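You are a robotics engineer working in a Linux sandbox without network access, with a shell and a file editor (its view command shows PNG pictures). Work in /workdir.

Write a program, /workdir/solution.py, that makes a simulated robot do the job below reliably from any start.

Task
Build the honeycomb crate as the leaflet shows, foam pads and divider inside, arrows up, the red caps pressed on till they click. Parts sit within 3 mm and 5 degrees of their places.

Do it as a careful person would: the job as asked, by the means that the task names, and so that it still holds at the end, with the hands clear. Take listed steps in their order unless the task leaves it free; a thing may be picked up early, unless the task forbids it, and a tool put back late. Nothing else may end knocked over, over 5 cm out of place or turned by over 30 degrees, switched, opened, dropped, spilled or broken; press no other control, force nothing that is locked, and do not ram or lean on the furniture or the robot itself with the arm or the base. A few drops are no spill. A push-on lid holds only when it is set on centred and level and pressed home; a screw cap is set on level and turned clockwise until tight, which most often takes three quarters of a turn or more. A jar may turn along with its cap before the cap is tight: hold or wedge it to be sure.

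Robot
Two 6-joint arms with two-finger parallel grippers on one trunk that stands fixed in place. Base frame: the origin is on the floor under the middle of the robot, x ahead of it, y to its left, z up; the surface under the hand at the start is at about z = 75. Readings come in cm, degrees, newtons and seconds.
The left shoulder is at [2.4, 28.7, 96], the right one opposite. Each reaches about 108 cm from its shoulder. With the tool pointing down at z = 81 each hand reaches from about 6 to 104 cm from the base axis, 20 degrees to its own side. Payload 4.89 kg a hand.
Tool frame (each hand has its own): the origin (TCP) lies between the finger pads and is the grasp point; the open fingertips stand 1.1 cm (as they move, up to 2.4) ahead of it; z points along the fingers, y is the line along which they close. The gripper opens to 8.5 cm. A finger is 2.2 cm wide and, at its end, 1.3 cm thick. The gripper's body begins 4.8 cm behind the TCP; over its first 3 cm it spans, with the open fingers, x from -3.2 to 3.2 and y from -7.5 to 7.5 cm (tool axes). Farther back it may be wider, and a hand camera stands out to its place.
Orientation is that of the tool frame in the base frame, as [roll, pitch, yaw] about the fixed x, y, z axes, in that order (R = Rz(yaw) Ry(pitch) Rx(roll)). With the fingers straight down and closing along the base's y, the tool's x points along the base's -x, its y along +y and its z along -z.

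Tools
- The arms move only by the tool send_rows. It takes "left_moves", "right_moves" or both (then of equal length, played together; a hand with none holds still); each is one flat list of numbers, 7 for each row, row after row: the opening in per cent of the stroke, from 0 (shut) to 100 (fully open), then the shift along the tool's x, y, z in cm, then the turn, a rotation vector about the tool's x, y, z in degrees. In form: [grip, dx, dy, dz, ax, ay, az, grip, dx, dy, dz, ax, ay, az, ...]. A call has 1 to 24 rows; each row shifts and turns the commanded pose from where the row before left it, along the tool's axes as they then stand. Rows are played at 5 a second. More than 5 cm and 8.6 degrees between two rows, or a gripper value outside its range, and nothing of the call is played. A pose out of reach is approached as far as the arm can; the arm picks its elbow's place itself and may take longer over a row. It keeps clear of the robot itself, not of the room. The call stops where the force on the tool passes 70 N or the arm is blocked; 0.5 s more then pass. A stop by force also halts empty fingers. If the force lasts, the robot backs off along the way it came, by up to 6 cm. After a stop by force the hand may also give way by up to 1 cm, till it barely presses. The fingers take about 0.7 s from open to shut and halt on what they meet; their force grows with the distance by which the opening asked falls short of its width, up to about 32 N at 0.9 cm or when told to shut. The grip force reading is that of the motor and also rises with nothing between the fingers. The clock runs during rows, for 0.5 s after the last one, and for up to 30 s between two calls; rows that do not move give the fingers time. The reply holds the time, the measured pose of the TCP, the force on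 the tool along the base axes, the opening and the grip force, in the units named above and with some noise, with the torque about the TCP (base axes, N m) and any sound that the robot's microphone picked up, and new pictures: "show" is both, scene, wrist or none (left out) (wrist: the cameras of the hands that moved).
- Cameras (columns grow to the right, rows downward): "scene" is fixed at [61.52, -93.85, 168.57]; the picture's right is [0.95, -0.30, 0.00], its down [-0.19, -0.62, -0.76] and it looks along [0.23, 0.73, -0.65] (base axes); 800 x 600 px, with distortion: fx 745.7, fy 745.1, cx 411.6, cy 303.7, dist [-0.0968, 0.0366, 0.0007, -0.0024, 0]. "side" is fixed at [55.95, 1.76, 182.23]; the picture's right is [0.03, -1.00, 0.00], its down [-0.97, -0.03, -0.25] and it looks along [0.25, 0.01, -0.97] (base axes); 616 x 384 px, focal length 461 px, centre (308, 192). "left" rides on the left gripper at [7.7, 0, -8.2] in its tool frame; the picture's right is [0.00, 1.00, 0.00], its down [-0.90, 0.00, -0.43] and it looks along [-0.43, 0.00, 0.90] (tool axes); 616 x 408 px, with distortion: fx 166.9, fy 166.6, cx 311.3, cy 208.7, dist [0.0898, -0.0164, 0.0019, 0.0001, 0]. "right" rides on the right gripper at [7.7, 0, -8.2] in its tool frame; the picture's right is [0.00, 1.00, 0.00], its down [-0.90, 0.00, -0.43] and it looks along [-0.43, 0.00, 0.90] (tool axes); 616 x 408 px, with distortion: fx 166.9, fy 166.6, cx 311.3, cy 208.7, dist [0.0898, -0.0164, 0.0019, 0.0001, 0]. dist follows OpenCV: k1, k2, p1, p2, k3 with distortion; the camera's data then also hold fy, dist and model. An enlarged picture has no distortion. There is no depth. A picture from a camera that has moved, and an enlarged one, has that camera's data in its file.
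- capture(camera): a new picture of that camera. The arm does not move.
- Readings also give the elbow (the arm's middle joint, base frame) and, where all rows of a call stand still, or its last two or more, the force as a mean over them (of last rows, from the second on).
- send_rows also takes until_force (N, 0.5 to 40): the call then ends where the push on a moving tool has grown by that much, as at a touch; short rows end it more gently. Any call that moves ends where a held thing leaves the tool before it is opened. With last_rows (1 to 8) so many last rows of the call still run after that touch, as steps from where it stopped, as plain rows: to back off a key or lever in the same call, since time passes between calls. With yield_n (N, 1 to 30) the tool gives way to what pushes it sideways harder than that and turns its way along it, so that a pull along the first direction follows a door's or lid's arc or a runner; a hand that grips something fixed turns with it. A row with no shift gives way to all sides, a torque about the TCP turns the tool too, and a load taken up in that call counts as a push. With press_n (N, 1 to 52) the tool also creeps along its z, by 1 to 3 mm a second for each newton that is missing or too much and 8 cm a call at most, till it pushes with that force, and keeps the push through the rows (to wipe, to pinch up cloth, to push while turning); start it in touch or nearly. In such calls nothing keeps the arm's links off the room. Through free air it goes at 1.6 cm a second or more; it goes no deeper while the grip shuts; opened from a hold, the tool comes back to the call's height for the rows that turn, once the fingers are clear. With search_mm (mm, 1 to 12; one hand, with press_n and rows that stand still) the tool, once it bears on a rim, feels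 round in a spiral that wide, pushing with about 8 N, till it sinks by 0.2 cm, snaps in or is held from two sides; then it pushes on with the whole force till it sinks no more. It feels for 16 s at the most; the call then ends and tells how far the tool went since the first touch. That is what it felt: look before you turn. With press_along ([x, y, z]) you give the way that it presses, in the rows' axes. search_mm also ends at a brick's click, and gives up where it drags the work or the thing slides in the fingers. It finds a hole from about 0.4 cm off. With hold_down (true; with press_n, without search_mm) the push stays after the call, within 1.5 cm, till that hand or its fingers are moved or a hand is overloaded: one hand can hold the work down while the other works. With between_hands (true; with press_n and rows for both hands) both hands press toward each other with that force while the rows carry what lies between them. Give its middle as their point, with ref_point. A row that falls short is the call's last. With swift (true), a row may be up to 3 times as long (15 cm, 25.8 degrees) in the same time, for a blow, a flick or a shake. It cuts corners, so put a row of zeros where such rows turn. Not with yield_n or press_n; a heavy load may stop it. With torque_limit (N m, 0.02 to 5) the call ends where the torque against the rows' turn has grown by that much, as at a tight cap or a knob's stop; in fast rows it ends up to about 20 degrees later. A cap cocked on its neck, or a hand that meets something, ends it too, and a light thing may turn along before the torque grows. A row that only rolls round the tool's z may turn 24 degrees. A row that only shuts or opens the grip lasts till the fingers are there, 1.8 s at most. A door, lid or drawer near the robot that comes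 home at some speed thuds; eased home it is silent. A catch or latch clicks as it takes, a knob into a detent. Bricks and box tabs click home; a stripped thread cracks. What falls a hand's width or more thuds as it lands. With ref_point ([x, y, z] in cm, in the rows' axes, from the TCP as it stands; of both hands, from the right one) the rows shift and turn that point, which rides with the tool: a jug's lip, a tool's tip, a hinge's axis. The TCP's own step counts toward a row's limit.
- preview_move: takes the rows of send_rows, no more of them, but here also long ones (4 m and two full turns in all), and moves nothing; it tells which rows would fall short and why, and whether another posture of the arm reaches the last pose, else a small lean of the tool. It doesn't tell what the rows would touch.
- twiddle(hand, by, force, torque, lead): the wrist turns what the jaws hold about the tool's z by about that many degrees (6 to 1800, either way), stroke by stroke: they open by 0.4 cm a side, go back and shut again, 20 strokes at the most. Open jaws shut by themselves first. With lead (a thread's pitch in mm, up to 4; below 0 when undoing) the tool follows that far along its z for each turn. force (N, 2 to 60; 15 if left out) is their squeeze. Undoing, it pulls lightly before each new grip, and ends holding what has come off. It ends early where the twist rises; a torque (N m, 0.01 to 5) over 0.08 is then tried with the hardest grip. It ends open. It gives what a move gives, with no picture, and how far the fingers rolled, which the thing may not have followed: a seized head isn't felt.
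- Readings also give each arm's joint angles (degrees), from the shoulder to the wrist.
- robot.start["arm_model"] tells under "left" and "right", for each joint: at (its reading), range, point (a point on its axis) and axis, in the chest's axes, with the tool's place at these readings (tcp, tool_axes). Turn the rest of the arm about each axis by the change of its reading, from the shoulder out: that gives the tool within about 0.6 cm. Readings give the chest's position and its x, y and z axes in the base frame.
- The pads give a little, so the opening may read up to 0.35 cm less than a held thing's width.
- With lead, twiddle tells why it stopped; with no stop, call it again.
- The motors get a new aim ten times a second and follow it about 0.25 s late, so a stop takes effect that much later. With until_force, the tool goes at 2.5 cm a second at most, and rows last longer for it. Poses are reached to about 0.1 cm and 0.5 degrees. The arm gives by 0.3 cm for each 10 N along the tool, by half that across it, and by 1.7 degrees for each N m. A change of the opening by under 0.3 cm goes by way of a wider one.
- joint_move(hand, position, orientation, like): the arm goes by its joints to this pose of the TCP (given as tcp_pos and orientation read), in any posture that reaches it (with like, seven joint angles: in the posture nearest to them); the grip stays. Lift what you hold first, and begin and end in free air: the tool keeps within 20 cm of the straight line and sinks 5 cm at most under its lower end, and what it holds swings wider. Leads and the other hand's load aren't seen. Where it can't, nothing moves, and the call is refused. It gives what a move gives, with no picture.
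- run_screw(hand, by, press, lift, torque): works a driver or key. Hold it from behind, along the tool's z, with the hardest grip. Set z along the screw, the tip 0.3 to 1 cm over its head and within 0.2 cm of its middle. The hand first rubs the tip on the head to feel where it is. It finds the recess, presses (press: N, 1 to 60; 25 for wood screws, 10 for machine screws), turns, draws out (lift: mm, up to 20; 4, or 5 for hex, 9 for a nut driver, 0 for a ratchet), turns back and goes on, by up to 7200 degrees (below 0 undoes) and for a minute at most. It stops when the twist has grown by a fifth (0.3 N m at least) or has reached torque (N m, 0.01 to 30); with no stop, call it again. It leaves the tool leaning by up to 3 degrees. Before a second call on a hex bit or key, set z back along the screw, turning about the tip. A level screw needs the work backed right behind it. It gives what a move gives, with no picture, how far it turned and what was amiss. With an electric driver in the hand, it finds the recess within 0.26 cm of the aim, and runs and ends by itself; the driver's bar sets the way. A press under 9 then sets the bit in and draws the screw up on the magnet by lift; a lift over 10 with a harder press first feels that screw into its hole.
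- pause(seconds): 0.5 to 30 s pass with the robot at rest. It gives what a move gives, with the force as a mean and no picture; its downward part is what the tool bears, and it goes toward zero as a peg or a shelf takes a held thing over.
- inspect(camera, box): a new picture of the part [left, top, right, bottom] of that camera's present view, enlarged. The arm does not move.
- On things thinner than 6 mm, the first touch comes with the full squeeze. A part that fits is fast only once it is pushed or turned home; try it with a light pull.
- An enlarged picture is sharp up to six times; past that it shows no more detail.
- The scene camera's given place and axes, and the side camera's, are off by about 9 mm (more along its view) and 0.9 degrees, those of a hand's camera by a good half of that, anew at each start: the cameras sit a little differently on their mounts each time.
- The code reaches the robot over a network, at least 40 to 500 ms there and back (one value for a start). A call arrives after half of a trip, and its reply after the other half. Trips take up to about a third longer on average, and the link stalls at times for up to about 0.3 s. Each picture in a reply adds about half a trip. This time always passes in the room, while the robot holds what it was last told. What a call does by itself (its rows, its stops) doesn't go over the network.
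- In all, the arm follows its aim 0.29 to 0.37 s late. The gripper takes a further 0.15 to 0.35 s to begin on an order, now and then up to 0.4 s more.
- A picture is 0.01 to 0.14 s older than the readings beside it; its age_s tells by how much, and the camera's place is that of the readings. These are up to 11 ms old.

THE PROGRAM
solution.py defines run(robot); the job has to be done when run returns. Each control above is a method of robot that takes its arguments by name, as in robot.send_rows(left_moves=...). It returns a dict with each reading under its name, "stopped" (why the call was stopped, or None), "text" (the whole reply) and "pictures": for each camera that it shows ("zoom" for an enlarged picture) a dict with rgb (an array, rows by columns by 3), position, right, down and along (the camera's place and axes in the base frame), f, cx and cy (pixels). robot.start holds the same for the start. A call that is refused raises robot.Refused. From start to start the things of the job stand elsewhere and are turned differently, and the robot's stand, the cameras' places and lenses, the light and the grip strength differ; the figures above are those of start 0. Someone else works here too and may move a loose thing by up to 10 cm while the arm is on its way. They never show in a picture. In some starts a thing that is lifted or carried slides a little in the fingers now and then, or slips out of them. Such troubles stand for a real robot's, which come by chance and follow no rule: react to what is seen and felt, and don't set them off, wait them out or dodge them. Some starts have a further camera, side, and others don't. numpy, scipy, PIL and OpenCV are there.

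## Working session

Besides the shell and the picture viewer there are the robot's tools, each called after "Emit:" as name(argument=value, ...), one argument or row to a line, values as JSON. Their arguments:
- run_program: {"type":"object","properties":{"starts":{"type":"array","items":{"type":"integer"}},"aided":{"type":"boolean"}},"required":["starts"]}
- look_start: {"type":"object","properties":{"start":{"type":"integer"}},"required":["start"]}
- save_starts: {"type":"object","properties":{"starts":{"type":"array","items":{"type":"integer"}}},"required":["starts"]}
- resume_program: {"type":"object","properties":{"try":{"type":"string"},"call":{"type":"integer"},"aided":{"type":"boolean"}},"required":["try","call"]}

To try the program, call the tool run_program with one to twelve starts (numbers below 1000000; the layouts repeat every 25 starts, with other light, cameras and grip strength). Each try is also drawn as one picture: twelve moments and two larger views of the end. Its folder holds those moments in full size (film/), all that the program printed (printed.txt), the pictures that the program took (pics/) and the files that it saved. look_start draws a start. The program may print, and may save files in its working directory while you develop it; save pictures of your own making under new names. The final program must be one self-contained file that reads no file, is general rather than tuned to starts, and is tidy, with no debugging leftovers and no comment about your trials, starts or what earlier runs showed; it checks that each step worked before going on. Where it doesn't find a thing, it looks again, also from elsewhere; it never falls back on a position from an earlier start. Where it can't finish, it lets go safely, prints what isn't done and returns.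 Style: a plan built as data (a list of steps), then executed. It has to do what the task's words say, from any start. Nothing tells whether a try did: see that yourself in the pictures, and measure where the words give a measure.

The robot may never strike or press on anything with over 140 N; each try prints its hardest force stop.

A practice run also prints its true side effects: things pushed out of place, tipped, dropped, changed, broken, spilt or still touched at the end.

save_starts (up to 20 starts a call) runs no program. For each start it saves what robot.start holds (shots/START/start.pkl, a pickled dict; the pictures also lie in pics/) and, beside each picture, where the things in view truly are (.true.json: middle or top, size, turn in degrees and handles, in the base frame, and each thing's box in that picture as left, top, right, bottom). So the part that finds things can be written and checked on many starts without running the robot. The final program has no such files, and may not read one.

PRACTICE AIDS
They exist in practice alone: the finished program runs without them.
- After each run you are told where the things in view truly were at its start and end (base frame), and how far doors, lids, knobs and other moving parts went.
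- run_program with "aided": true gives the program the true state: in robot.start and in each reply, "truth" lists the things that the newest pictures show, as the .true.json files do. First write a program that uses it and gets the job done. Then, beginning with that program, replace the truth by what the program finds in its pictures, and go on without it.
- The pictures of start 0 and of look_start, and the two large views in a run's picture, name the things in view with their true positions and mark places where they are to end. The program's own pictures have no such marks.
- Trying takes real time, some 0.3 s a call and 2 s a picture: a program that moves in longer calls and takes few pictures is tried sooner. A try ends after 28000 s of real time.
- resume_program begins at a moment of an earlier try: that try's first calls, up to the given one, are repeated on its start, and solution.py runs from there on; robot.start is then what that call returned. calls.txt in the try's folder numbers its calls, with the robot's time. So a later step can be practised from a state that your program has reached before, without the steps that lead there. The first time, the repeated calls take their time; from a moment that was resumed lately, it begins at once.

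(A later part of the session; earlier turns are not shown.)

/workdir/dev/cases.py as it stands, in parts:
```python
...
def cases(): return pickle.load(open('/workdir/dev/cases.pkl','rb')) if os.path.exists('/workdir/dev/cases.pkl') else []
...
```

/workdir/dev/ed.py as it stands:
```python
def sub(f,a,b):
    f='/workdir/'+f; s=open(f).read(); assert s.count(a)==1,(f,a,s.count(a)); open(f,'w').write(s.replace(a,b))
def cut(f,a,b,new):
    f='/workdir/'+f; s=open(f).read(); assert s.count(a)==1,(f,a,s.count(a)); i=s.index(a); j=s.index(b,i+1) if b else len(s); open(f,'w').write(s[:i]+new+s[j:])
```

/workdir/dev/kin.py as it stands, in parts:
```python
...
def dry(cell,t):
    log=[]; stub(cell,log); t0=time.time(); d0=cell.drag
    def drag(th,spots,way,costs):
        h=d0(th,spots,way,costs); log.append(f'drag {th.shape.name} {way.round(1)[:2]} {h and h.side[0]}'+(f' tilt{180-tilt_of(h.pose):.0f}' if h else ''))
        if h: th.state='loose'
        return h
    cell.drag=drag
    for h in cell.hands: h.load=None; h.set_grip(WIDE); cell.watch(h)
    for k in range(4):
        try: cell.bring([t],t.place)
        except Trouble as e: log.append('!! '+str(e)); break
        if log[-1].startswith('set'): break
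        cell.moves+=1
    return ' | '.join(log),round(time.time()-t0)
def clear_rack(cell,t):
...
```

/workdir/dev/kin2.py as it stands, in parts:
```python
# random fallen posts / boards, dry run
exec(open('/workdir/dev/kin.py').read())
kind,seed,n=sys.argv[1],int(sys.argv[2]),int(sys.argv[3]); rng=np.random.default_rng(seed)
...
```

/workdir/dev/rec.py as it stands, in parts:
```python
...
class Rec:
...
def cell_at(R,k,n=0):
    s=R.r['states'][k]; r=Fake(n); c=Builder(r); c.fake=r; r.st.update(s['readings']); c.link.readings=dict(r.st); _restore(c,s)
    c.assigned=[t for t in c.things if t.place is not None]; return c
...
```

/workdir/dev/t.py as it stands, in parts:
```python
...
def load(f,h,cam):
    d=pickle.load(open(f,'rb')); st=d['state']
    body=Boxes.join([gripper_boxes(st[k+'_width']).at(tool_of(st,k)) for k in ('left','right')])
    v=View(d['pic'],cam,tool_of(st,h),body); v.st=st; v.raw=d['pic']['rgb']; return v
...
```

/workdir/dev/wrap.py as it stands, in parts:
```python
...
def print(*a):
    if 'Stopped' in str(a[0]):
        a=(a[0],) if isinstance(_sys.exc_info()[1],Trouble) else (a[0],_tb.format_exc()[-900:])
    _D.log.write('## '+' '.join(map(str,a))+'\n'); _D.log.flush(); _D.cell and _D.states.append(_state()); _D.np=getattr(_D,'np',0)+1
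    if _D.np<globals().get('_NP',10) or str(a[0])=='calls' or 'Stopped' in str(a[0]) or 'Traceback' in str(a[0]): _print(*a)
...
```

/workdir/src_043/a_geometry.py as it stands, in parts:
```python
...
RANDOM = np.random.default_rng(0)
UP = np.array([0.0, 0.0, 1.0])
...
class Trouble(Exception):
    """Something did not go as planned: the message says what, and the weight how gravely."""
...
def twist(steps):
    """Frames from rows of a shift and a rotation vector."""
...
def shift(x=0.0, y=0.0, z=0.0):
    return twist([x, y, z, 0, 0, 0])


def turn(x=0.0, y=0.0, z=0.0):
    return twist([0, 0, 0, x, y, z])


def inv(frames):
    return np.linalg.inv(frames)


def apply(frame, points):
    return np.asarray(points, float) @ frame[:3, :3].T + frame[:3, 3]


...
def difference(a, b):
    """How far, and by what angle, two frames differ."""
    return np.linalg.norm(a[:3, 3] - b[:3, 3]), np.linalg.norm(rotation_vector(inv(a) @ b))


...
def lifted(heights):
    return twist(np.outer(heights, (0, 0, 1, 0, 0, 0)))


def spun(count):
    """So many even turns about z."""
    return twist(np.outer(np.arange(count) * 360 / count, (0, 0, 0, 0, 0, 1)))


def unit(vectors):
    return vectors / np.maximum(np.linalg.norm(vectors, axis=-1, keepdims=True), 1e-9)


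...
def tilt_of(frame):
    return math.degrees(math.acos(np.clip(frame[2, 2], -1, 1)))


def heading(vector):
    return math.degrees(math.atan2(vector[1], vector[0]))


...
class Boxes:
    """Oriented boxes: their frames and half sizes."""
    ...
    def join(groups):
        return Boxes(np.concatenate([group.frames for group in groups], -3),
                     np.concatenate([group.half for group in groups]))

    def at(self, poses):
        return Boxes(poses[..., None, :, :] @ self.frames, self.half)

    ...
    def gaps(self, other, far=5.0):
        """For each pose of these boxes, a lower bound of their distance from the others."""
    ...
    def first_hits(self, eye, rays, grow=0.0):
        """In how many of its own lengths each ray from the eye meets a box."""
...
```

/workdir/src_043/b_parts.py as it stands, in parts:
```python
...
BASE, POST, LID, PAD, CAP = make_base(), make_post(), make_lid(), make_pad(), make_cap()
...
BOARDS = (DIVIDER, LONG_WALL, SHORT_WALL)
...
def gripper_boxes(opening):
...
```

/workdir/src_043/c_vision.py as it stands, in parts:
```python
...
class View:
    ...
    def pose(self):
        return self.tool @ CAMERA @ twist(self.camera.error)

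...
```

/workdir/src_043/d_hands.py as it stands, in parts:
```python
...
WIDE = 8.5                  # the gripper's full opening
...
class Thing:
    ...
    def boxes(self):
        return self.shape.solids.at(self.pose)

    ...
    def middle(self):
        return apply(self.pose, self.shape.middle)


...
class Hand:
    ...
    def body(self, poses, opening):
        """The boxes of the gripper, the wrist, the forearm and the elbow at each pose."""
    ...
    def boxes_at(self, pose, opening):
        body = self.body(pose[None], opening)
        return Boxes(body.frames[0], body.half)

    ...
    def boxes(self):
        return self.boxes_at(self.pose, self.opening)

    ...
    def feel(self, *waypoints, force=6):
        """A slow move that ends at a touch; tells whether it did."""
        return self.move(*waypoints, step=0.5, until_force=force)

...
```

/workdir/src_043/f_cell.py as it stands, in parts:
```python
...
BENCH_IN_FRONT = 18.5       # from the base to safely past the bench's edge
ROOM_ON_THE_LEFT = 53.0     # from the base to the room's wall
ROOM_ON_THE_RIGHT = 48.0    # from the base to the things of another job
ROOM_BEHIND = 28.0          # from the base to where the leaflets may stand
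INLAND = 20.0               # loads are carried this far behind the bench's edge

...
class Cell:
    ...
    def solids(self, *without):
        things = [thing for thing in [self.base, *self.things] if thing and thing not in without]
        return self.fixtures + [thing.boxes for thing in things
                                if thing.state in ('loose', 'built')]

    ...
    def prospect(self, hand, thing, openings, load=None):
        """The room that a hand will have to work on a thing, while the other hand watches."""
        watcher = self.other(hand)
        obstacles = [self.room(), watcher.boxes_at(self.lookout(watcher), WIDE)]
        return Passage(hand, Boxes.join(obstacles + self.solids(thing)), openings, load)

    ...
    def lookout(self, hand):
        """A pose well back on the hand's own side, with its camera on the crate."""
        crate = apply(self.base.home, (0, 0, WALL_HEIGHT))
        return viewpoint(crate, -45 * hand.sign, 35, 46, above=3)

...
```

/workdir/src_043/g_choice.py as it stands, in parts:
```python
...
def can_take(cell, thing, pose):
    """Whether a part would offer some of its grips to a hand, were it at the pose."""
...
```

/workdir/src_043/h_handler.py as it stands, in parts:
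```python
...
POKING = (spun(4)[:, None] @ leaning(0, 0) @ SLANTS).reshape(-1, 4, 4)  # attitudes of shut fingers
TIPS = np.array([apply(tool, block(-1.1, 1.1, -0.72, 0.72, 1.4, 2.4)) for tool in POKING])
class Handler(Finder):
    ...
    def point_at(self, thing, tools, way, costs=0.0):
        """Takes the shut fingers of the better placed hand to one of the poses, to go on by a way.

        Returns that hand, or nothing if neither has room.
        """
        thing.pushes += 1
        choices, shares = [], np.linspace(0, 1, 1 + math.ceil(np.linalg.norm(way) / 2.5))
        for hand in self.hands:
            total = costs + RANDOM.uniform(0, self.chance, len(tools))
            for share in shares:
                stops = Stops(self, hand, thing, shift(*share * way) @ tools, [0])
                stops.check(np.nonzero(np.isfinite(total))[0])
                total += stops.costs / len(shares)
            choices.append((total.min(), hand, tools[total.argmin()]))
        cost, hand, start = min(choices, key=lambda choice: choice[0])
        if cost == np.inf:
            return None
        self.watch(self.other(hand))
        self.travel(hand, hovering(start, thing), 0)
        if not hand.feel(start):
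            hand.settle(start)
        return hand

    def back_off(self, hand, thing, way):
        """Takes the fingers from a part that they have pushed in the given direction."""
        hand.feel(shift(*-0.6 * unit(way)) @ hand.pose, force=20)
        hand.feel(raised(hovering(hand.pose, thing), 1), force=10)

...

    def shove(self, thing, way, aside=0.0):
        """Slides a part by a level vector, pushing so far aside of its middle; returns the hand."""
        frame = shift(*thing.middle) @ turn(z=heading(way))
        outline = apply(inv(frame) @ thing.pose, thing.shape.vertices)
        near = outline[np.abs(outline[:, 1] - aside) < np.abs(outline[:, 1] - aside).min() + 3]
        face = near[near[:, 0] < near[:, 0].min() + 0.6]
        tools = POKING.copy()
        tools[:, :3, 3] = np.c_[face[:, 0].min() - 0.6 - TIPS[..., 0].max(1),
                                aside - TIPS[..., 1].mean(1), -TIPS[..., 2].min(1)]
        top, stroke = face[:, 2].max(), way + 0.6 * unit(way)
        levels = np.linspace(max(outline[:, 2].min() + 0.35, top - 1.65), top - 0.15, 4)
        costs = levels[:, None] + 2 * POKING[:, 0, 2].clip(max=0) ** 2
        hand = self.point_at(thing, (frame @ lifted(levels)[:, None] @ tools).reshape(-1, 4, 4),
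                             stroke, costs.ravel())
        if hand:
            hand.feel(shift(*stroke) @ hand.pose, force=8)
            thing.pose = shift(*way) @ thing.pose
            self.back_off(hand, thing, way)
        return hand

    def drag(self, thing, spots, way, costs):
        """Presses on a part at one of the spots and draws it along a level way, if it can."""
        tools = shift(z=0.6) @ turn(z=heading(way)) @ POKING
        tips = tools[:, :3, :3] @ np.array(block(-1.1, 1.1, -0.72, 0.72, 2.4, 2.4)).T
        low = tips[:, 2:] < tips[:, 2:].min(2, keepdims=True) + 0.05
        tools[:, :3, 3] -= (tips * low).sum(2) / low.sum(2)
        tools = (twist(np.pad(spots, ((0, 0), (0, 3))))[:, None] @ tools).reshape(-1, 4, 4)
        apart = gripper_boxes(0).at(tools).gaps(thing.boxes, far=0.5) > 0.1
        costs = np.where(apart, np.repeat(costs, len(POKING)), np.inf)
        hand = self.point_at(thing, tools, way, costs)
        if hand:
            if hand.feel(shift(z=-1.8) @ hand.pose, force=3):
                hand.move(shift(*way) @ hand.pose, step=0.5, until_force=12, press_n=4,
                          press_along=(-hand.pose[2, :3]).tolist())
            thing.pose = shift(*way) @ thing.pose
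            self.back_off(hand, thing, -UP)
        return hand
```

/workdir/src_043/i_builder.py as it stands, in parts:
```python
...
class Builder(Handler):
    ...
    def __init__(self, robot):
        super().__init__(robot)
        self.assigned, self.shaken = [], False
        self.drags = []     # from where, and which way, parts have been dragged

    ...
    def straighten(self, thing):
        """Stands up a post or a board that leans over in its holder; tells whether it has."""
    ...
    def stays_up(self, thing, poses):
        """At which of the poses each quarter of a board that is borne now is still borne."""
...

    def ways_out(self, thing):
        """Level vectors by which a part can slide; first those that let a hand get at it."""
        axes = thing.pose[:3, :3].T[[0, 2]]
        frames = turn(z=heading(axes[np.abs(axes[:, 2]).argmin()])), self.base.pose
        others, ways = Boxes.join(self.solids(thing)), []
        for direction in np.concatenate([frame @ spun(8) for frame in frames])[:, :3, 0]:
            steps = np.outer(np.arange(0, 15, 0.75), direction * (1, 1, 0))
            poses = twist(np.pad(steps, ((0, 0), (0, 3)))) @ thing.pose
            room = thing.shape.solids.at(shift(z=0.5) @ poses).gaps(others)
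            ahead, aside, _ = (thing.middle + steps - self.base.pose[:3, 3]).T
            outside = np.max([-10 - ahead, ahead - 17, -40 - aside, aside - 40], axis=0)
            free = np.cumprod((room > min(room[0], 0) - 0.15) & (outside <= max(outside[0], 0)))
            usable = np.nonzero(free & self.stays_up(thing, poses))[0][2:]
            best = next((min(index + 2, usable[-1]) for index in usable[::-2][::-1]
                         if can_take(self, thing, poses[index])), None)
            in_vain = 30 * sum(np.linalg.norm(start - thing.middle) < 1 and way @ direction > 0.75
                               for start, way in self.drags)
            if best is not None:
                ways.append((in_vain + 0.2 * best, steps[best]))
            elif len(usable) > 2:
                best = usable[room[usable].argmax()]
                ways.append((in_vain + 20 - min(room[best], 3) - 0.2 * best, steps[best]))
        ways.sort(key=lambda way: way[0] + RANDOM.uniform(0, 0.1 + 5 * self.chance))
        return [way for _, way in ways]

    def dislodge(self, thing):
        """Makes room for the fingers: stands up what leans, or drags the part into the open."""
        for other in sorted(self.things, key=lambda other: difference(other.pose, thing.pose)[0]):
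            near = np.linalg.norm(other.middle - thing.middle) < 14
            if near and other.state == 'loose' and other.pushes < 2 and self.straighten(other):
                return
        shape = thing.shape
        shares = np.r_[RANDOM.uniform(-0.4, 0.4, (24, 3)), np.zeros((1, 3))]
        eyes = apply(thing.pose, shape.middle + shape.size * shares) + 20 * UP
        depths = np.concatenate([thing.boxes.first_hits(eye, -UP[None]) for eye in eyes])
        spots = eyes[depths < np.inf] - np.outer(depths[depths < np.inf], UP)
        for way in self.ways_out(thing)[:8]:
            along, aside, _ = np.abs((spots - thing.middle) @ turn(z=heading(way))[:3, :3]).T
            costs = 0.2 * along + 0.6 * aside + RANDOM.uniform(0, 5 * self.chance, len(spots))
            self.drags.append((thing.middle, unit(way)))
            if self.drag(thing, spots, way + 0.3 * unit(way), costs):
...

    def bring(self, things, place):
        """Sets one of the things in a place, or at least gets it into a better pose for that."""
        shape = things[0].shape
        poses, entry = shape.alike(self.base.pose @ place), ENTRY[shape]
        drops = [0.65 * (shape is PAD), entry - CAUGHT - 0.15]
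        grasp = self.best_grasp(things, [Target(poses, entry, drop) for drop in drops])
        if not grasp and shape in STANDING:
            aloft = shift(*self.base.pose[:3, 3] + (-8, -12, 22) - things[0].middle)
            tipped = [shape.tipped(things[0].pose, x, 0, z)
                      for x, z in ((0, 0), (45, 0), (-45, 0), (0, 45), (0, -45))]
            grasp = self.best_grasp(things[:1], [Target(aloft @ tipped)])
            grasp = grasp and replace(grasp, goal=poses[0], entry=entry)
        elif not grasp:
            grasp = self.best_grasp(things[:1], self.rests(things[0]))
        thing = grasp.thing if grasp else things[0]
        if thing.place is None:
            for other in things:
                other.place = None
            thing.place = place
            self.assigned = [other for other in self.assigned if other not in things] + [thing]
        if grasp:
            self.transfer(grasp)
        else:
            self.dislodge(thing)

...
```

```bash
cd /workdir; show(){ awk -v a=$2 '/^[0-9]+ t=/{n=$1} n>=a' runs/043_start$1/log.txt | grep -E 'fit[0-9]+ fit short wall|fit[0-9]+ fit long wall|^##|^[0-9]+ t=.* 12 p=' | awk '/fit[0-9]/{l=$0; next} {if(l)print substr(l,1,135); l=""; print substr($0,1,150)}'; }; for p in "119 500" "120 319" "122 430" "126 411"; do echo "== $p"; show $p | head -26; done
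```

```text
== 119 500
## DROP short wall row 21
## the short wall slipped out of the fingers; trying again
   fit303 fit long wall v[140, 141, 142] [67.95  4.18 80.19 -0.89  0.01 90.  ] e=0.97 c=0.96 err [ 0.07  0.08 -0.13] tilt 0.9/0
554 t=1242.4 right rows=4 12 p=[72.15, -9.49, 84.5] o=[-168.0, 0.2, 179.9] w=0.0 F=[-0.2 -0.3  0.6]  
   fit421 fit long wall v[206, 207, 208] [67.81  4.12 80.21  0.    0.33 90.11] e=0.98 c=0.96 err [ 0.01  0.05 -0.11] tilt 0.3/0
751 t=2014.4 right rows=12 12 p=[66.28, -21.01, 80.47] o=[168.3, 0.0, -90.0] w=0.02 F=[2.7 0.1 6.1]  
   fit457 fit long wall v[222, 223, 224] [67.89  4.18 80.3   0.12 -0.15 89.89] e=0.97 c=0.95 err [ 0.1   0.07 -0.03] tilt 0.2/0
784 t=2150.9 right rows=9 12 p=[66.55, -18.92, 80.66] o=[167.8, -14.7, -133.9] w=0.01 F=[ 2.6 -1.6  5.6]  
   fit481 fit short wall v[235] [ 72.29 -19.42  77.53 -90.     0.05  88.79] e=0.96 c=0.81 err [ 0.01 -0.01  0.03] tilt 90.0/90
##   #822 left [66.19, -18.17, 87.88] [-0.5  0.5 -0.8]  ['can: row 4 (row 4: the arm would meet the other arm; short by 0.4 cm and 0.0 degrees)']
## the short wall is caught; trying again
##   #823 left [66.18, -18.17, 87.86] [ 0.2 -1.  -0.4]  ['can: row 1 (row 1: the arm would meet the other arm; short by 0.5 cm and 0.0 degrees)']
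##   #824 left [66.18, -18.17, 87.87] [ 0.2  0.1 -0.9]  ['can: row 1 (row 1: the arm would meet the other arm; short by 0.5 cm and 0.0 degrees)']
   fit509 fit long wall v[243, 244, 245] [67.81  4.07 80.16 -0.13 -0.06 89.9 ] e=0.97 c=0.96 err [-0.   -0.03 -0.17] tilt 0.1/0
865 t=2410.8 right rows=7 12 p=[67.37, -24.54, 80.37] o=[-179.8, 0.0, 135.4] w=0.0 F=[1.  1.3 5.1]  
   fit533 fit short wall v[256] [ 72.15 -21.    77.6  -90.     0.05  90.05] e=0.93 c=0.82 err [-0.12 -0.1   0.1 ] tilt 90.0/90
##   #899 left [66.27, -23.91, 88.26] [ 0.2 -0.3 -0.2]  ['can: row 5 (row 5: the arm would meet the other arm; short by 0.5 cm and 0.0 degrees)']
##   #900 left [65.64, -23.82, 88.24] [ 0.5 -0.9 -0.5]  ['can: row 2 (row 2: the arm would meet the other arm; short by 0.4 cm and 0.0 degrees)']
## there is no free way for the left hand; trying again
##   #902 right [52.07, -31.91, 114.0] [-0.1 -0.5 -0.3]  ['can: row 10 (row 10: the arm would meet the other arm; short by 0.5 cm and 0.0 degrees)']
##   #905 right [52.05, -32.09, 113.76] [ 0.5 -0.6 -0.8]  ['can: row 11 (row 11: the arm would meet the other arm; short by 0.4 cm and 0.0 degrees)']
##   #907 left [65.59, -23.89, 89.87] [ 0.  -0.4 -0.5]  ['can: row 4 (row 4: the arm would meet the other arm; short by 0.5 cm and 0.0 degrees)']
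##   #908 left [65.59, -23.89, 89.85] [-0.4  0.1  0.3]  ['can: row 1 (row 1: the arm would meet the other arm; short by 0.6 cm and 0.0 degrees)']
## ne 2500, in persist
## calls 918 pictures 259 cpu 708 clock 2558.7 wall 3000 threads 2
== 120 319
## DROP long wall row 7
## the long wall slipped out of the fingers; trying again
   fit211 fit long wall v[101, 102] [82.14  4.23 80.23  1.1   0.07 90.39] e=0.97 c=0.95 err [-0.06  0.03 -0.09] tilt 1.1/0
380 t=884.4 right rows=24 12 p=[86.42, -27.8, 79.92] o=[-179.8, -0.1, 90.1] w=0.03 F=[-0.9 -0.3  1.8] stopped in row 14 (right hand): the force on the
   fit235 fit long wall v[110, 111, 112] [82.26  4.21 80.3  -0.28 -0.37 90.28] e=0.97 c=0.93 err [-0.06 -0.03 -0.03] tilt 0.5/0
412 t=1001.4 right rows=19 12 p=[86.52, -26.99, 79.92] o=[179.8, -0.1, 90.0] w=0.0 F=[-0.5 -1.7  1.4] stopped in row 4 (right hand): the force on the 
   fit260 fit long wall v[120, 121, 122] [82.35  4.18 80.19 -0.38 -0.15 90.  ] e=0.97 c=0.93 err [ 0.01 -0.03 -0.13] tilt 0.4/0
444 t=1128.7 right rows=16 12 p=[86.51, -25.82, 79.92] o=[-179.7, 0.2, -89.6] w=0.01 F=[-1.  -0.8  0.6] stopped in row 4 (right hand): the force on th
   fit284 fit long wall v[130, 131, 132] [82.25  4.21 80.35 -0.21 -0.48 90.37] e=0.97 c=0.95 err [-0.06 -0.03  0.02] tilt 0.5/0
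475 t=1254.6 right rows=21 12 p=[86.48, -27.87, 79.93] o=[-180.0, 0.1, 90.0] w=0.0 F=[-0.9 -0.1  1.7] stopped in row 6 (right hand): the force on the 
   fit308 fit long wall v[140, 141, 142] [82.24  4.2  80.32 -0.14 -0.42 90.46] e=0.98 c=0.91 err [-0.07 -0.04 -0.01] tilt 0.4/0
509 t=1386.7 right rows=18 12 p=[86.7, -35.19, 79.95] o=[179.9, -0.1, 90.2] w=0.0 F=[-0.5  1.4  2.9]  
   fit332 fit long wall v[150, 151, 152] [82.27  4.15 80.16  0.32  0.   89.83] e=0.97 c=0.93 err [ 0.   -0.05 -0.17] tilt 0.3/0
545 t=1529.0 right rows=24 12 p=[86.29, -22.09, 79.97] o=[179.9, 0.0, -179.5] w=0.0 F=[ 0.1 -2.1  4.2]  
546 t=1531.2 right rows=6 12 p=[86.24, -19.26, 79.96] o=[-180.0, -0.1, -179.5] w=0.0 F=[-1.3 -2.1  4.5]  
   fit358 fit long wall v[160, 161, 162] [82.25  4.14 80.19  0.42 -0.01 89.89] e=0.98 c=0.91 err [-0.01 -0.06 -0.13] tilt 0.4/0
578 t=1653.8 right rows=13 12 p=[86.25, -19.02, 79.97] o=[-179.8, 0.1, 179.8] w=0.03 F=[-1.7 -1.8  4.2]  
   fit382 fit long wall v[170, 171, 172] [82.27  4.19 80.3  -0.28 -0.37 90.31] e=0.97 c=0.91 err [-0.06 -0.04 -0.02] tilt 0.5/0
614 t=1780.9 right rows=4 12 p=[86.18, -18.85, 79.94] o=[-179.7, -0.1, 179.8] w=0.0 F=[-1.1 -2.9  4.6]  
   fit406 fit long wall v[180, 181, 182] [82.24  4.15 80.23  0.35  0.11 89.81] e=0.98 c=0.94 err [-0.03 -0.04 -0.09] tilt 0.4/0
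648 t=1909.2 right rows=13 12 p=[88.97, -17.42, 80.48] o=[-179.8, -0.1, 179.5] w=0.0 F=[-0.7 -1.4  3.1]  
   fit431 fit long wall v[190, 191, 192] [82.29  4.23 80.25 -0.25 -0.53 90.27] e=0.97 c=0.91 err [-0.03 -0.02 -0.07] tilt 0.6/0
683 t=2045.0 right rows=22 12 p=[86.8, -27.45, 80.01] o=[-179.9, 0.1, 89.7] w=0.0 F=[-0.4 -0.1  1. ] stopped in row 7 (right hand): the force on the t
   fit456 fit long wall v[200, 201, 202] [82.21  4.19 80.32 -0.15 -0.23 90.28] e=0.95 c=0.95 err [-0.1  -0.03 -0.  ] tilt 0.3/0
718 t=2178.4 right rows=4 12 p=[86.36, -25.24, 79.87] o=[179.5, 0.0, 90.0] w=0.01 F=[-2.2 -2.4  5.5]  
   fit475 fit long wall v[210, 211, 212] [82.27  4.18 80.23  0.1   0.08 90.03] e=0.97 c=0.91 err [-0.02 -0.02 -0.09] tilt 0.1/0
== 122 430
## DROP short wall row 13
## the short wall slipped out of the fingers; trying again
   fit305 fit long wall v[140, 141, 142] [67.94  3.96 80.11  0.14 -0.37 89.22] e=0.96 c=0.96 err [ 0.06 -0.07 -0.21] tilt 0.4/0
529 t=1280.2 right rows=16 12 p=[77.35, -34.54, 79.2] o=[-179.8, 0.4, 179.9] w=0.0 F=[ 0.3  1.2 -0.3]  
   fit373 fit long wall v[178, 179, 180] [67.83  3.97 80.24  1.19  0.24 89.48] e=0.96 c=0.96 err [ 0.03 -0.01 -0.09] tilt 1.2/0
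643 t=1702.5 right rows=10 12 p=[66.05, -19.16, 80.39] o=[179.7, 0.0, 83.9] w=0.02 F=[ 2.3 -0.9  4.9]  
   fit399 fit long wall v[188, 189, 190] [68.05  4.05 80.25 -0.07  0.06 89.45] e=0.97 c=0.95 err [ 0.14  0.06 -0.08] tilt 0.1/0
680 t=1847.9 right rows=6 12 p=[66.74, -18.47, 80.39] o=[179.8, 0.3, 134.6] w=0.01 F=[ 0.8 -1.5  4.1]  
   fit428 fit short wall v[204, 205] [ 75.22  14.61  80.18   0.88  -0.02 179.94] e=0.92 c=0.88 err [ 0.03 -0.02 -0.15] tilt 0.9/0
748 t=2044.0 right rows=12 12 p=[82.3, -12.25, 82.11] o=[144.0, 0.2, 176.8] w=0.02 F=[-2.4 -2.6  4. ]  
   fit454 fit short wall v[213, 214, 215] [  75.22   14.55   80.12    0.87   -0.01 -179.84] e=0.92 c=0.95 err [ 0.02 -0.08 -0.2 ] tilt 
781 t=2162.9 right rows=12 12 p=[78.22, -11.79, 82.34] o=[143.7, 0.3, 179.7] w=0.01 F=[-0.1  0.4  0.5] stopped in row 4 (right hand): the force on the
   fit480 fit short wall v[223, 224, 225] [ 75.26  14.59  80.24  -0.3   -0.   179.98] e=0.97 c=0.94 err [ 0.06 -0.14 -0.09] tilt 0.3/0
814 t=2286.2 right rows=10 12 p=[78.18, -11.77, 82.38] o=[143.9, 0.0, 179.9] w=0.0 F=[-1.  -2.   2.8] stopped in row 4 (right hand): the force on the 
## e 2426, in dislodge
## calls 815 pictures 226 cpu 744 clock 2287.4 wall 3000 threads 2
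== 126 411
## DROP short wall row 3
## the short wall slipped out of the fingers; trying again
   fit259 fit long wall v[118, 119, 120] [68.    4.19 80.22  0.6  -0.18 90.33] e=0.92 c=0.94 err [ 0.06 -0.03 -0.1 ] tilt 0.6/0
441 t=1004.6 right rows=9 12 p=[75.37, -20.53, 81.35] o=[179.9, 0.1, 135.1] w=0.0 F=[ 0.1 -1.2  2.7]  
   fit291 fit long wall v[135, 136, 137] [67.72  4.12 80.19  2.16  0.   90.47] e=0.94 c=0.96 err [-0.09 -0.08 -0.14] tilt 2.2/0
490 t=1187.2 right rows=9 12 p=[78.1, -24.45, 81.36] o=[180.0, 0.3, -134.3] w=0.03 F=[-0.5  1.2  4.6]  
   fit326 fit short wall v[155] [ 73.52 -23.45  77.6   75.42  -0.19  90.37] e=0.92 c=0.91 err [ 0.04 -0.02  0.05] tilt 75.4/75
## the fingers did not get hold of the short wall; trying again
   fit390 fit short wall v[182, 183, 184] [75.17 14.5  80.16  0.35  0.55  0.02] e=0.93 c=0.94 err [-0.08 -0.13 -0.17] tilt 0.7/0
660 t=1684.2 right rows=10 12 p=[83.8, -19.99, 80.04] o=[179.6, 0.1, -90.3] w=0.02 F=[0.6 0.3 0.1] stopped in row 5 (right hand): the force on the too
   fit416 fit short wall v[192, 193, 194] [75.29 14.56 80.21  0.52 -0.05 -0.27] e=0.92 c=0.93 err [-0.01 -0.08 -0.12] tilt 0.5/0
694 t=1815.1 right rows=4 12 p=[83.9, -23.07, 80.03] o=[-179.9, 0.1, 89.7] w=0.0 F=[0.1 1.9 4.3]  
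   fit442 fit short wall v[202, 203, 204] [75.2  14.51 80.21  0.43  0.41  0.06] e=0.93 c=0.94 err [-0.06 -0.13 -0.11] tilt 0.6/0
729 t=1946.1 right rows=4 12 p=[82.73, -20.2, 80.31] o=[180.0, 0.3, 132.9] w=0.0 F=[ 4.  -4.1  6.5]  
   fit463 fit short wall v[212, 213, 214] [75.28 14.5  80.21  0.33 -0.   -0.09] e=0.96 c=0.93 err [-0.02 -0.13 -0.12] tilt 0.3/0
763 t=2046.8 right rows=4 12 p=[82.63, -22.45, 80.31] o=[179.8, -0.2, 133.0] w=0.0 F=[3.7 2.4 6.7]  
   fit484 fit short wall v[222, 223, 224] [75.31 14.53 80.25  0.43 -0.13 -0.08] e=0.95 c=0.94 err [-0.01 -0.11 -0.08] tilt 0.4/0
799 t=2153.5 right rows=10 12 p=[83.81, -16.68, 80.09] o=[-179.8, 0.3, 178.4] w=0.04 F=[-0.3 -2.   3.7]  
   fit511 fit short wall v[232, 233, 234] [75.25 14.54 80.22  0.41  0.26 -0.04] e=0.92 c=0.94 err [-0.03 -0.1  -0.1 ] tilt 0.5/0
838 t=2299.6 right rows=4 12 p=[83.68, -23.06, 80.12] o=[179.7, 0.6, -179.9] w=0.01 F=[1.2 2.7 4.4]  
   fit537 fit short wall v[242, 243, 244] [75.22 14.53 80.08 -0.17  0.26  0.05] e=0.95 c=0.96 err [-0.05 -0.06 -0.25] tilt 0.3/0
875 t=2433.0 right rows=4 12 p=[83.54, -22.1, 80.14] o=[179.8, -0.5, 43.3] w=0.02 F=[3.8 2.7 7.1]  
   fit558 fit short wall v[252, 253, 254] [75.22 14.52 80.25  0.39  0.21 -0.01] e=0.95 c=0.95 err [-0.06 -0.12 -0.07] tilt 0.4/0
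909 t=2533.1 right rows=13 12 p=[79.93, -18.35, 80.38] o=[-180.0, 0.0, -135.1] w=0.0 F=[ 1.1 -1.   3. ]  
   fit561 fit short wall v[255, 256, 257, 258] [  76.04   -8.14   80.32    7.46   -4.51 -175.39] e=0.54 c=0.61 err [-4.83 12.53  7.84] 
## ate
```

```bash
cd /workdir; grep -l "meet the other arm" runs/0[34]*/log.txt | head -20; cat > /tmp/g.py <<'E'
exec(open('/workdir/dev/rec.py').read())
import re
def scan(run):
    R=Rec(run); cell=cell_at(R,len(R.r['states'])-1,int(run.split('start')[1])%25)
    msgs=[l for l in open(R.d+'/log.txt') if re.match(r'\d+ t=',l)]
    out=[]
    for (kw,o),l in zip(R.r['moves'],msgs):
        cell.link.readings.update(o); a,b=[h.boxes for h in cell.hands]
        G=np.array([[Boxes(a.frames[i:i+1],a.half[i:i+1]).gaps(Boxes(b.frames[j:j+1],b.half[j:j+1]),far=6)[0] for j in range(len(b.half))] for i in range(len(a.half))]) if a.gaps(b,far=6)[0]<4 else None
        if G is not None:
            i,j=np.unravel_index(G.argmin(),G.shape); out.append((int(l.split()[0]),round(G.min(),1),int(i),int(j),'MEET'*('meet the other' in l)))
    return out
for run in sys.argv[1:]:
    o=scan(run); print(run,[x for x in o if x[4]][:6],'| others',sorted([x[:4] for x in o if not x[4]],key=lambda x:x[1])[:4],len(o))
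E
python3 /tmp/g.py $(grep -l "meet the other arm" runs/0[34]*/log.txt | cut -d/ -f2 | tail -5) $(ls runs | grep 041_ | head -8) 2>&1 | sed 's/np.float64//g' | cut -c1-330
```

```text
runs/040_start83/log.txt
runs/043_start119/log.txt
040_start83 [(913, np.int64(1), 12, 0, 'MEET'), (914, np.int64(1), 12, 0, 'MEET'), (915, np.int64(1), 12, 0, 'MEET'), (916, np.int64(1), 12, 0, 'MEET'), (917, np.int64(1), 12, 0, 'MEET'), (918, np.int64(1), 12, 0, 'MEET')] | others [(905, np.int64(0), 12, 5), (906, np.int64(1), 12, 5), (912, np.int64(1), 12, 5), (907, np.int64(2
043_start119 [(822, np.int64(0), 12, 0, 'MEET'), (823, np.int64(0), 12, 0, 'MEET'), (824, np.int64(0), 12, 0, 'MEET'), (899, np.int64(1), 12, 10, 'MEET'), (900, np.int64(1), 12, 14, 'MEET'), (902, np.int64(0), 12, 0, 'MEET')] | others [(821, np.int64(0), 12, 0), (826, np.int64(0), 12, 0), (827, np.int64(0), 12, 0), (903, np.int6
041_start100 [] | others [] 0
041_start101 [] | others [] 0
041_start102 [] | others [(512, np.int64(3), 14, 0), (513, np.int64(3), 14, 0)] 2
041_start103 [] | others [] 0
041_start92 [] | others [] 0
041_start93 [] | others [] 0
041_start94 [] | others [] 0
041_start95 [] | others [(567, np.int64(3), 14, 0), (568, np.int64(3), 14, 0)] 2
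```

```bash
cd /workdir; cat dev/ed.py; cat dev/fake.py | cut -c1-220; nproc
```

```text
def sub(f,a,b):
    f='/workdir/'+f; s=open(f).read(); assert s.count(a)==1,(f,a,s.count(a)); open(f,'w').write(s.replace(a,b))
def cut(f,a,b,new):
    f='/workdir/'+f; s=open(f).read(); assert s.count(a)==1,(f,a,s.count(a)); i=s.index(a); j=s.index(b,i+1) if b else len(s); open(f,'w').write(s[:i]+new+s[j:])
# kinematic stand-in for planning tests
class Fake:
    def __init__(s,n=0):
        s.start=pickle.load(open(f'/workdir/shots/{n}/start.pkl','rb')); s.st=dict(s.start); s.st['text']=''; s.st['stopped']=None; s.n=0
    def put(s,h,p,o,w=8.5):
        s.st[h+'_tcp_pos']=list(p); s.st[h+'_orientation']=list(o); s.st[h+'_width']=w
    def send_rows(s,**kw):
        s.n+=1
        for h in ('left','right'):
            if h+'_moves' in kw:
                T=tool_of(s.st,h)
                for r in np.reshape(kw[h+'_moves'],(-1,7)): T=T@twist(r[1:])
                w=r[0]*8.5/100
                s.put(h,T[:3,3],Rotation.from_matrix(T[:3,:3]).as_euler('xyz',degrees=True),max(w,getattr(s,'width',{}).get(h,0)))
        return dict(s.st)
import json
SH={'corner post':POST,'corner cap':CAP,'foam pad':PAD,'crate lid':LID,'white divider':DIVIDER,'long wall':LONG_WALL,'short wall':SHORT_WALL}
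def truthlist(n):
    out=[]
    for f in glob.glob(f'/workdir/shots/{n}/pics/*.true.json'):
        d=json.load(open(f)); d=d['things'] if isinstance(d,dict) else d
        for t in d:
            if not any(t['name']==u['name'] and np.linalg.norm(np.subtract(t['centre'],u['centre']))<.5 for u in out): out.append(t)
    return out
def truecell(n,cls=None):
    r=Fake(n); c=(cls or Builder)(r); b=shift(75.2,4,80.3)@turn(z=90); c.base=Thing(BASE,b,b,'built'); c.fake=r
    for t in truthlist(n):
        sh=SH[t['name']]
        if sh in (POST,*BOARDS): continue
        p=shift(*t['centre'][:2],75)@turn(z=t['yaw']); c.things.append(Thing(sh,p,p))
    for y,a in ((-30.5,180),(-25.5,90),(-20.5,0),(-15.5,-90)):
        p=shift(90,y,75.8)@turn(z=a); c.things.append(Thing(POST,p,p))
    for x,sh in ((66.4,SHORT_WALL),(69.7,SHORT_WALL),(73,DIVIDER),(76.3,LONG_WALL),(79.6,LONG_WALL)):
        p=shift(x,-24.5,75.8)@turn(z=90); c.things.append(Thing(sh,p,p))
    c.add_fixtures()
    return c
CORN=[((-1,-1),0),((1,-1),90),((1,1),180),((-1,1),270)]
PLACES=[(PAD,shift(0,-3.7)),(PAD,shift(0,3.7))]+[(POST,shift(x*10.5,y*7.2)@turn(z=a)) for (x,y),a in CORN]+[(DIVIDER,shift())]+[(LONG_WALL,shift(0,y)) for y in (-7.2,7.2)]+[(SHORT_WALL,shift(x)@turn(z=90)) for x in (10.5
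2
```

```bash
cd /workdir; python3 - <<'E'
exec(open('dev/ed.py').read())
sub('dev/kin.py',"    cell.drag=drag\n","""    cell.drag=drag; s0=cell.shove
    def shove(th,way,aside=0.0):
        h=s0(th,way,aside); log.append(f'shove {way.round(1)[:2]} {h and h.side[0]}'+(f' tilt{180-tilt_of(h.pose):.0f}' if h else '')); return h
    cell.shove=shove; p0=cell.link.play; near=[9]; ho=cell.hand_over; inho=[0]
    def hand_over(*a):
        inho[0]=1
        try: return ho(*a)
        finally: inho[0]=0
    cell.hand_over=hand_over
    def play(*a,**k):
        r=p0(*a,**k)
        if not inho[0] and log: near[0]=min(near[0],cell.hands[0].boxes.gaps(cell.hands[1].boxes)[0])
        return r
    cell.link.play=play
""")
sub('dev/kin.py',"        cell.moves+=1\n    return ' | '.join(log),round(time.time()-t0)","        cell.moves+=1; t.state='loose'\n    return ' | '.join(log),f'gap {near[0]:.1f}',round(time.time()-t0)")
E
python3 - <<'E'
import pickle
c=pickle.load(open('/workdir/dev/cases.pkl','rb'))
print(' '.join(str(i) for i,x in enumerate(c) if x['name'] in ('short wall','long wall','divider')))
E
(python3 dev/kin.py 113 116 117 118 120 > /tmp/k1.txt 2>&1 & python3 dev/kin.py 121 124 129 131 133 134 135 > /tmp/k2.txt 2>&1; wait); cat /tmp/k1.txt /tmp/k2.txt | cut -c1-330
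```

```text
4 5 6 8 9 11 12 13 14 16 17 18 19 20 23 24 25 26 36 38 39 40 43 44 45 47 48 49 56 57 58 61 64 65 68 69 70 72 75 76 77 79 80 82 83 84 85 90 94 95 97 98 99 102 103 108 113 116 117 118 120 121 123 124 128 129 131 133 134 135
113 short wall drag short wall [-0.  4.] r tilt0 | r w1.0 z11.1 tilt35 | l w1.0 z0.0 tilt82 | r w1.0 z9.5 tilt82 | set r floor 0.0 gap 5.0 30
116 short wall drag short wall [-0.   5.5] r tilt0 | drag short wall [-5.5 -0. ] r tilt0 | r w1.0 z11.1 tilt35 | l w1.0 z-0.3 tilt78 | r w1.0 z9.5 tilt90 | set r floor 0.0 gap 5.0 59
117 short wall drag short wall [ 0.  -1.8] l tilt13 | r w1.0 z-0.7 tilt63 | l w1.0 z9.1 tilt99 | set l floor 0.0 gap 5.0 10
118 long wall drag long wall [ 1.4 -0.1] r tilt0 | drag long wall [  0. -13.] None | drag long wall [-0.   3.3] None | drag long wall [-0.   3.3] None | drag long wall [ 0.  -1.8] None | !! no hand can get at the long wall gap 9.0 9
120 short wall r w1.0 z3.1 tilt47 | l w1.0 z9.5 tilt25 | set l floor 0.0 gap 5.0 17
121 short wall drag short wall [-4.8  0. ] r tilt0 | l w1.0 z11.1 tilt45 | set l floor 0.0 gap 3.3 26
124 short wall drag short wall [-5.5  0. ] r tilt0 | r w1.0 z11.1 tilt35 | set r floor 0.0 gap 5.0 30
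129 short wall drag short wall [-0.2 -3.3] r tilt0 | r w1.0 z11.1 tilt35 | set r floor 1.4 gap 5.0 24
/workdir/dev/kin.py:38: UserWarning: Gimbal lock detected. Setting third angle to zero since it is not possible to uniquely determine all angles.
  r=p0(*a,**k)
131 short wall drag short wall [0.  3.3] r tilt0 | r w1.0 z8.8 tilt35 | set r floor 5.2 gap 5.0 19
133 short wall drag short wall [1.8 0. ] r tilt0 | r w1.0 z8.8 tilt35 | set r floor 5.2 gap 2.5 24
134 short wall drag short wall [2.9 2.9] r tilt0 | drag short wall [-1.8  1.8] r tilt0 | drag short wall [1.8 0. ] r tilt0 | drag short wall [-4. -0.] r tilt0 gap 5.0 75
135 short wall drag short wall [-5.5 -0. ] r tilt0 | r w1.0 z11.1 tilt35 | set r floor 0.0 gap 5.0 32
```

```bash
cd /workdir; python3 - <<'E'
exec(open('dev/ed.py').read())
cut('src/h_handler.py',"    def shove(self, thing, way, aside=0.0):","    def drag(",'''    def shove(self, thing, way, aside=0.0):
        """Slides a part by a level vector, pushing so far aside of its middle; returns the hand."""
        frame = shift(*thing.middle) @ turn(z=heading(way))
        eye = np.array([-1e3, aside, 0])
        rays = np.array([(1e3, y, z) for y in (-0.5, 0.5) for z in np.arange(-10, 10, 0.05)])
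        backs = eye[0] + 1e3 * thing.boxes.at(inv(frame)).first_hits(eye, rays)
        face = rays[backs <= backs.min() + 0.6, 2]
        tools = POKING.copy()
        tools[:, :3, 3] = np.c_[min(backs.min(), 0) - 0.6 - TIPS[..., 0].max(1),
                                aside - TIPS[..., 1].mean(1), -TIPS[..., 2].min(1)]
        levels = np.linspace(max(face.min() + 0.35, face.max() - 1.65), face.max() - 0.15, 4)
        costs = levels[:, None] + 2 * POKING[:, 0, 2].clip(max=0) ** 2
        stroke = way + 0.6 * unit(way)
        hand = self.point_at(thing, (frame @ lifted(levels)[:, None] @ tools).reshape(-1, 4, 4),
                             stroke, costs.ravel())
        if hand:
            hand.feel(shift(*stroke) @ hand.pose, force=8)
            thing.pose = shift(*way) @ thing.pose
            self.back_off(hand, thing, way)
        return hand

''')
sub('src/h_handler.py','''        apart = gripper_boxes(0).at(tools).gaps(thing.boxes, far=0.5) > 0.1
        costs = np.where(apart, np.repeat(costs, len(POKING)), np.inf)
        hand = self.point_at(thing, tools, way, costs)
''','''        hand = self.point_at(thing, tools, way, np.repeat(costs, len(POKING)))
''')
sub('src/h_handler.py','''        thing.pushes += 1
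        choices,''','''        thing.pushes += 1
        costs = np.where(gripper_boxes(0).at(tools).gaps(thing.boxes, far=0.5) > 0.1, costs, np.inf)
        choices,''')
cut('src/i_builder.py',"    def ways_out(self, thing):","    def bring(",'''    def ways_out(self, thing):
        """Costs and level vectors by which a part can slide, best to where a hand gets at it."""
        axes = thing.pose[:3, :3].T[[0, 2]]
        own = turn(z=heading(axes[np.abs(axes[:, 2]).argmin()]))
        frames = np.r_[own @ spun(8), self.base.pose @ spun(8)][:8 if square_on(own) else 16]
        others = Boxes.join(self.solids(thing))
        for direction in frames[:, :3, 0]:
            steps = np.outer(np.arange(0, 15, 0.75), direction * (1, 1, 0))
            poses = twist(np.pad(steps, ((0, 0), (0, 3)))) @ thing.pose
            room = thing.shape.solids.at(shift(z=0.5) @ poses).gaps(others)
            ahead, aside, _ = (thing.middle + steps - self.base.pose[:3, 3]).T
            outside = np.max([-10 - ahead, ahead - 17, -40 - aside, aside - 40], axis=0)
            free = np.cumprod((room > min(room[0], 0) - 0.15) & (outside <= max(outside[0], 0)))
            usable = np.nonzero(free & self.stays_up(thing, poses))[0][2:]
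            best = next((min(index + 2, usable[-1]) for index in usable[::-2][::-1]
                         if can_take(self, thing, poses[index])), None)
            cost = 30 * sum(np.linalg.norm(start - thing.middle) < 1 and way @ direction > 0.75
                            for start, way in self.slides)
            cost += 10 * (1 - np.abs(direction @ own[:3, :2]).max()) * (thing.shape in BOARDS)
            if best is not None:
                yield cost + 0.2 * best, steps[best]
            elif len(usable) > 2:
                best = usable[room[usable].argmax()]
                yield cost + 20 - min(room[best], 3) - 0.2 * best, steps[best]

    def draw_along(self, thing, way):
        """Drags a part, by a spot on top of it that is near its middle."""
        shape = thing.shape
        shares = np.r_[RANDOM.uniform(-0.4, 0.4, (24, 3)), np.zeros((1, 3))]
        eyes = apply(thing.pose, shape.middle + shape.size * shares) + 20 * UP
        depths = np.concatenate([thing.boxes.first_hits(eye, -UP[None]) for eye in eyes])
        spots = eyes[depths < np.inf] - np.outer(depths[depths < np.inf], UP)
        along, aside, _ = np.abs((spots - thing.middle) @ turn(z=heading(way))[:3, :3]).T
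        costs = 0.2 * along + 0.6 * aside + RANDOM.uniform(0, 5 * self.chance, len(spots))
        return self.drag(thing, spots, way + 0.3 * unit(way), costs)

    def dislodge(self, thing):
        """Makes room for the fingers: stands up what leans, or slides the part into the open."""
        for other in sorted(self.things, key=lambda other: difference(other.pose, thing.pose)[0]):
            near = np.linalg.norm(other.middle - thing.middle) < 14
            if near and other.state == 'loose' and other.pushes < 2 and self.straighten(other):
                return
        means = (self.shove, 8 * (thing.shape is CAP)), (self.draw_along, 4)
        attempts = [(cost + extra + RANDOM.uniform(0, 0.1 + 5 * self.chance), slide, way)
                    for cost, way in self.ways_out(thing) for slide, extra in means]
        for _, slide, way in sorted(attempts, key=lambda attempt: attempt[0])[:16]:
            start = thing.middle
            if slide(thing, way):
                self.slides.append((start, unit(way)))
                thing.state = 'lost'
                return
        raise Trouble(f'no hand can get at the {thing.shape.name}')

''')
sub('src/i_builder.py',"        frames = np.r_[own @ spun(8), self.base.pose @ spun(8)][:8 if square_on(own) else 16]\n","        frames = np.r_[own @ spun(8), self.base.pose @ spun(4)]\n")
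sub('src/i_builder.py',"        self.drags = []     # from where, and which way, parts have been dragged","        self.slides = []    # from where, and which way, parts have been shoved or dragged")
sub('src/f_cell.py',"ROOM_ON_THE_LEFT = 53.0 ","ROOM_ON_THE_LEFT = 53.7 ")
sub('src/f_cell.py','''        obstacles = [self.room(), watcher.boxes_at(self.lookout(watcher), WIDE)]
''','''        body = watcher.boxes_at(self.lookout(watcher), WIDE)
        obstacles = [self.room(), Boxes(body.frames, body.half + ELBOW_ROOM)]
''')
sub('src/f_cell.py',"INLAND = 20.0 ","ELBOW_ROOM = 2.0            # that a working hand leaves to the one that watches\nINLAND = 20.0 ")
E
(python3 dev/kin.py 113 116 117 118 120 126 > /tmp/k1.txt 2>&1 & python3 dev/kin.py 121 124 129 131 133 134 135 > /tmp/k2.txt 2>&1; wait); cat /tmp/k1.txt /tmp/k2.txt | grep -v -i -E 'gimbal|r=p0' | cut -c1-330
```

```text
113 short wall shove [-0.   3.7] r tilt0 | r w1.0 z11.1 tilt35 | l w1.0 z-0.6 tilt101 | r w1.0 z9.1 tilt41 | set r floor 0.0 gap 3.6 21
116 short wall shove [-5.2 -0. ] r tilt0 | r w1.0 z11.1 tilt35 | l w1.0 z0.0 tilt103 | r w1.0 z9.1 tilt58 | set r floor 0.0 gap 3.4 23
117 short wall shove [ 0.  -1.5] None | shove [ 0.  -1.5] None | drag short wall [ 0.  -1.8] r tilt36 | r w1.0 z-0.7 tilt63 | l w1.0 z9.4 tilt93 | set l floor 0.0 gap 5.0 15
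118 long wall drag long wall [ 1.4 -0.1] r tilt0 | shove [  0.  -12.7] None | shove [-0.  3.] None | shove [-0.  3.] None | shove [ 0.  -1.5] None | drag long wall [  0. -13.] None | drag long wall [-0.   3.3] None | drag long wall [-0.   3.3] None | drag long wall [ 0.  -1.8] None | !! no hand can get at the long wall gap 9.0 1
120 short wall r w1.0 z3.1 tilt47 | l w1.0 z9.5 tilt47 | set l floor 0.0 gap 5.0 14
126 cap l w2.8 z2.8 tilt54 | set l floor 0.0 gap 5.0 1
121 short wall shove [-4.5  0.4] r tilt0 | l w1.0 z11.1 tilt45 | set l floor 0.0 gap 3.6 17
124 short wall shove [-5.3 -0. ] r tilt0 | r w1.0 z11.1 tilt35 | set r floor 0.0 gap 5.0 13
129 short wall shove [-0.1 -3. ] r tilt0 | r w1.0 z11.1 tilt35 | set r floor 1.4 gap 5.0 13
131 short wall shove [-0.  3.] r tilt0 | r w1.0 z8.8 tilt35 | set r floor 5.2 gap 5.0 9
133 short wall shove [1.5 0. ] r tilt0 | r w1.0 z8.8 tilt35 | set r floor 5.2 gap 2.5 12
134 short wall shove [-0.   4.5] r tilt0 | shove [2.2 0. ] r tilt0 | shove [-3. -0.] r tilt0 | shove [-1.5 -0. ] r tilt0 gap 5.0 30
135 short wall shove [-5.2 -0. ] r tilt0 | r w1.0 z11.1 tilt35 | set r floor 0.0 gap 5.0 12
```

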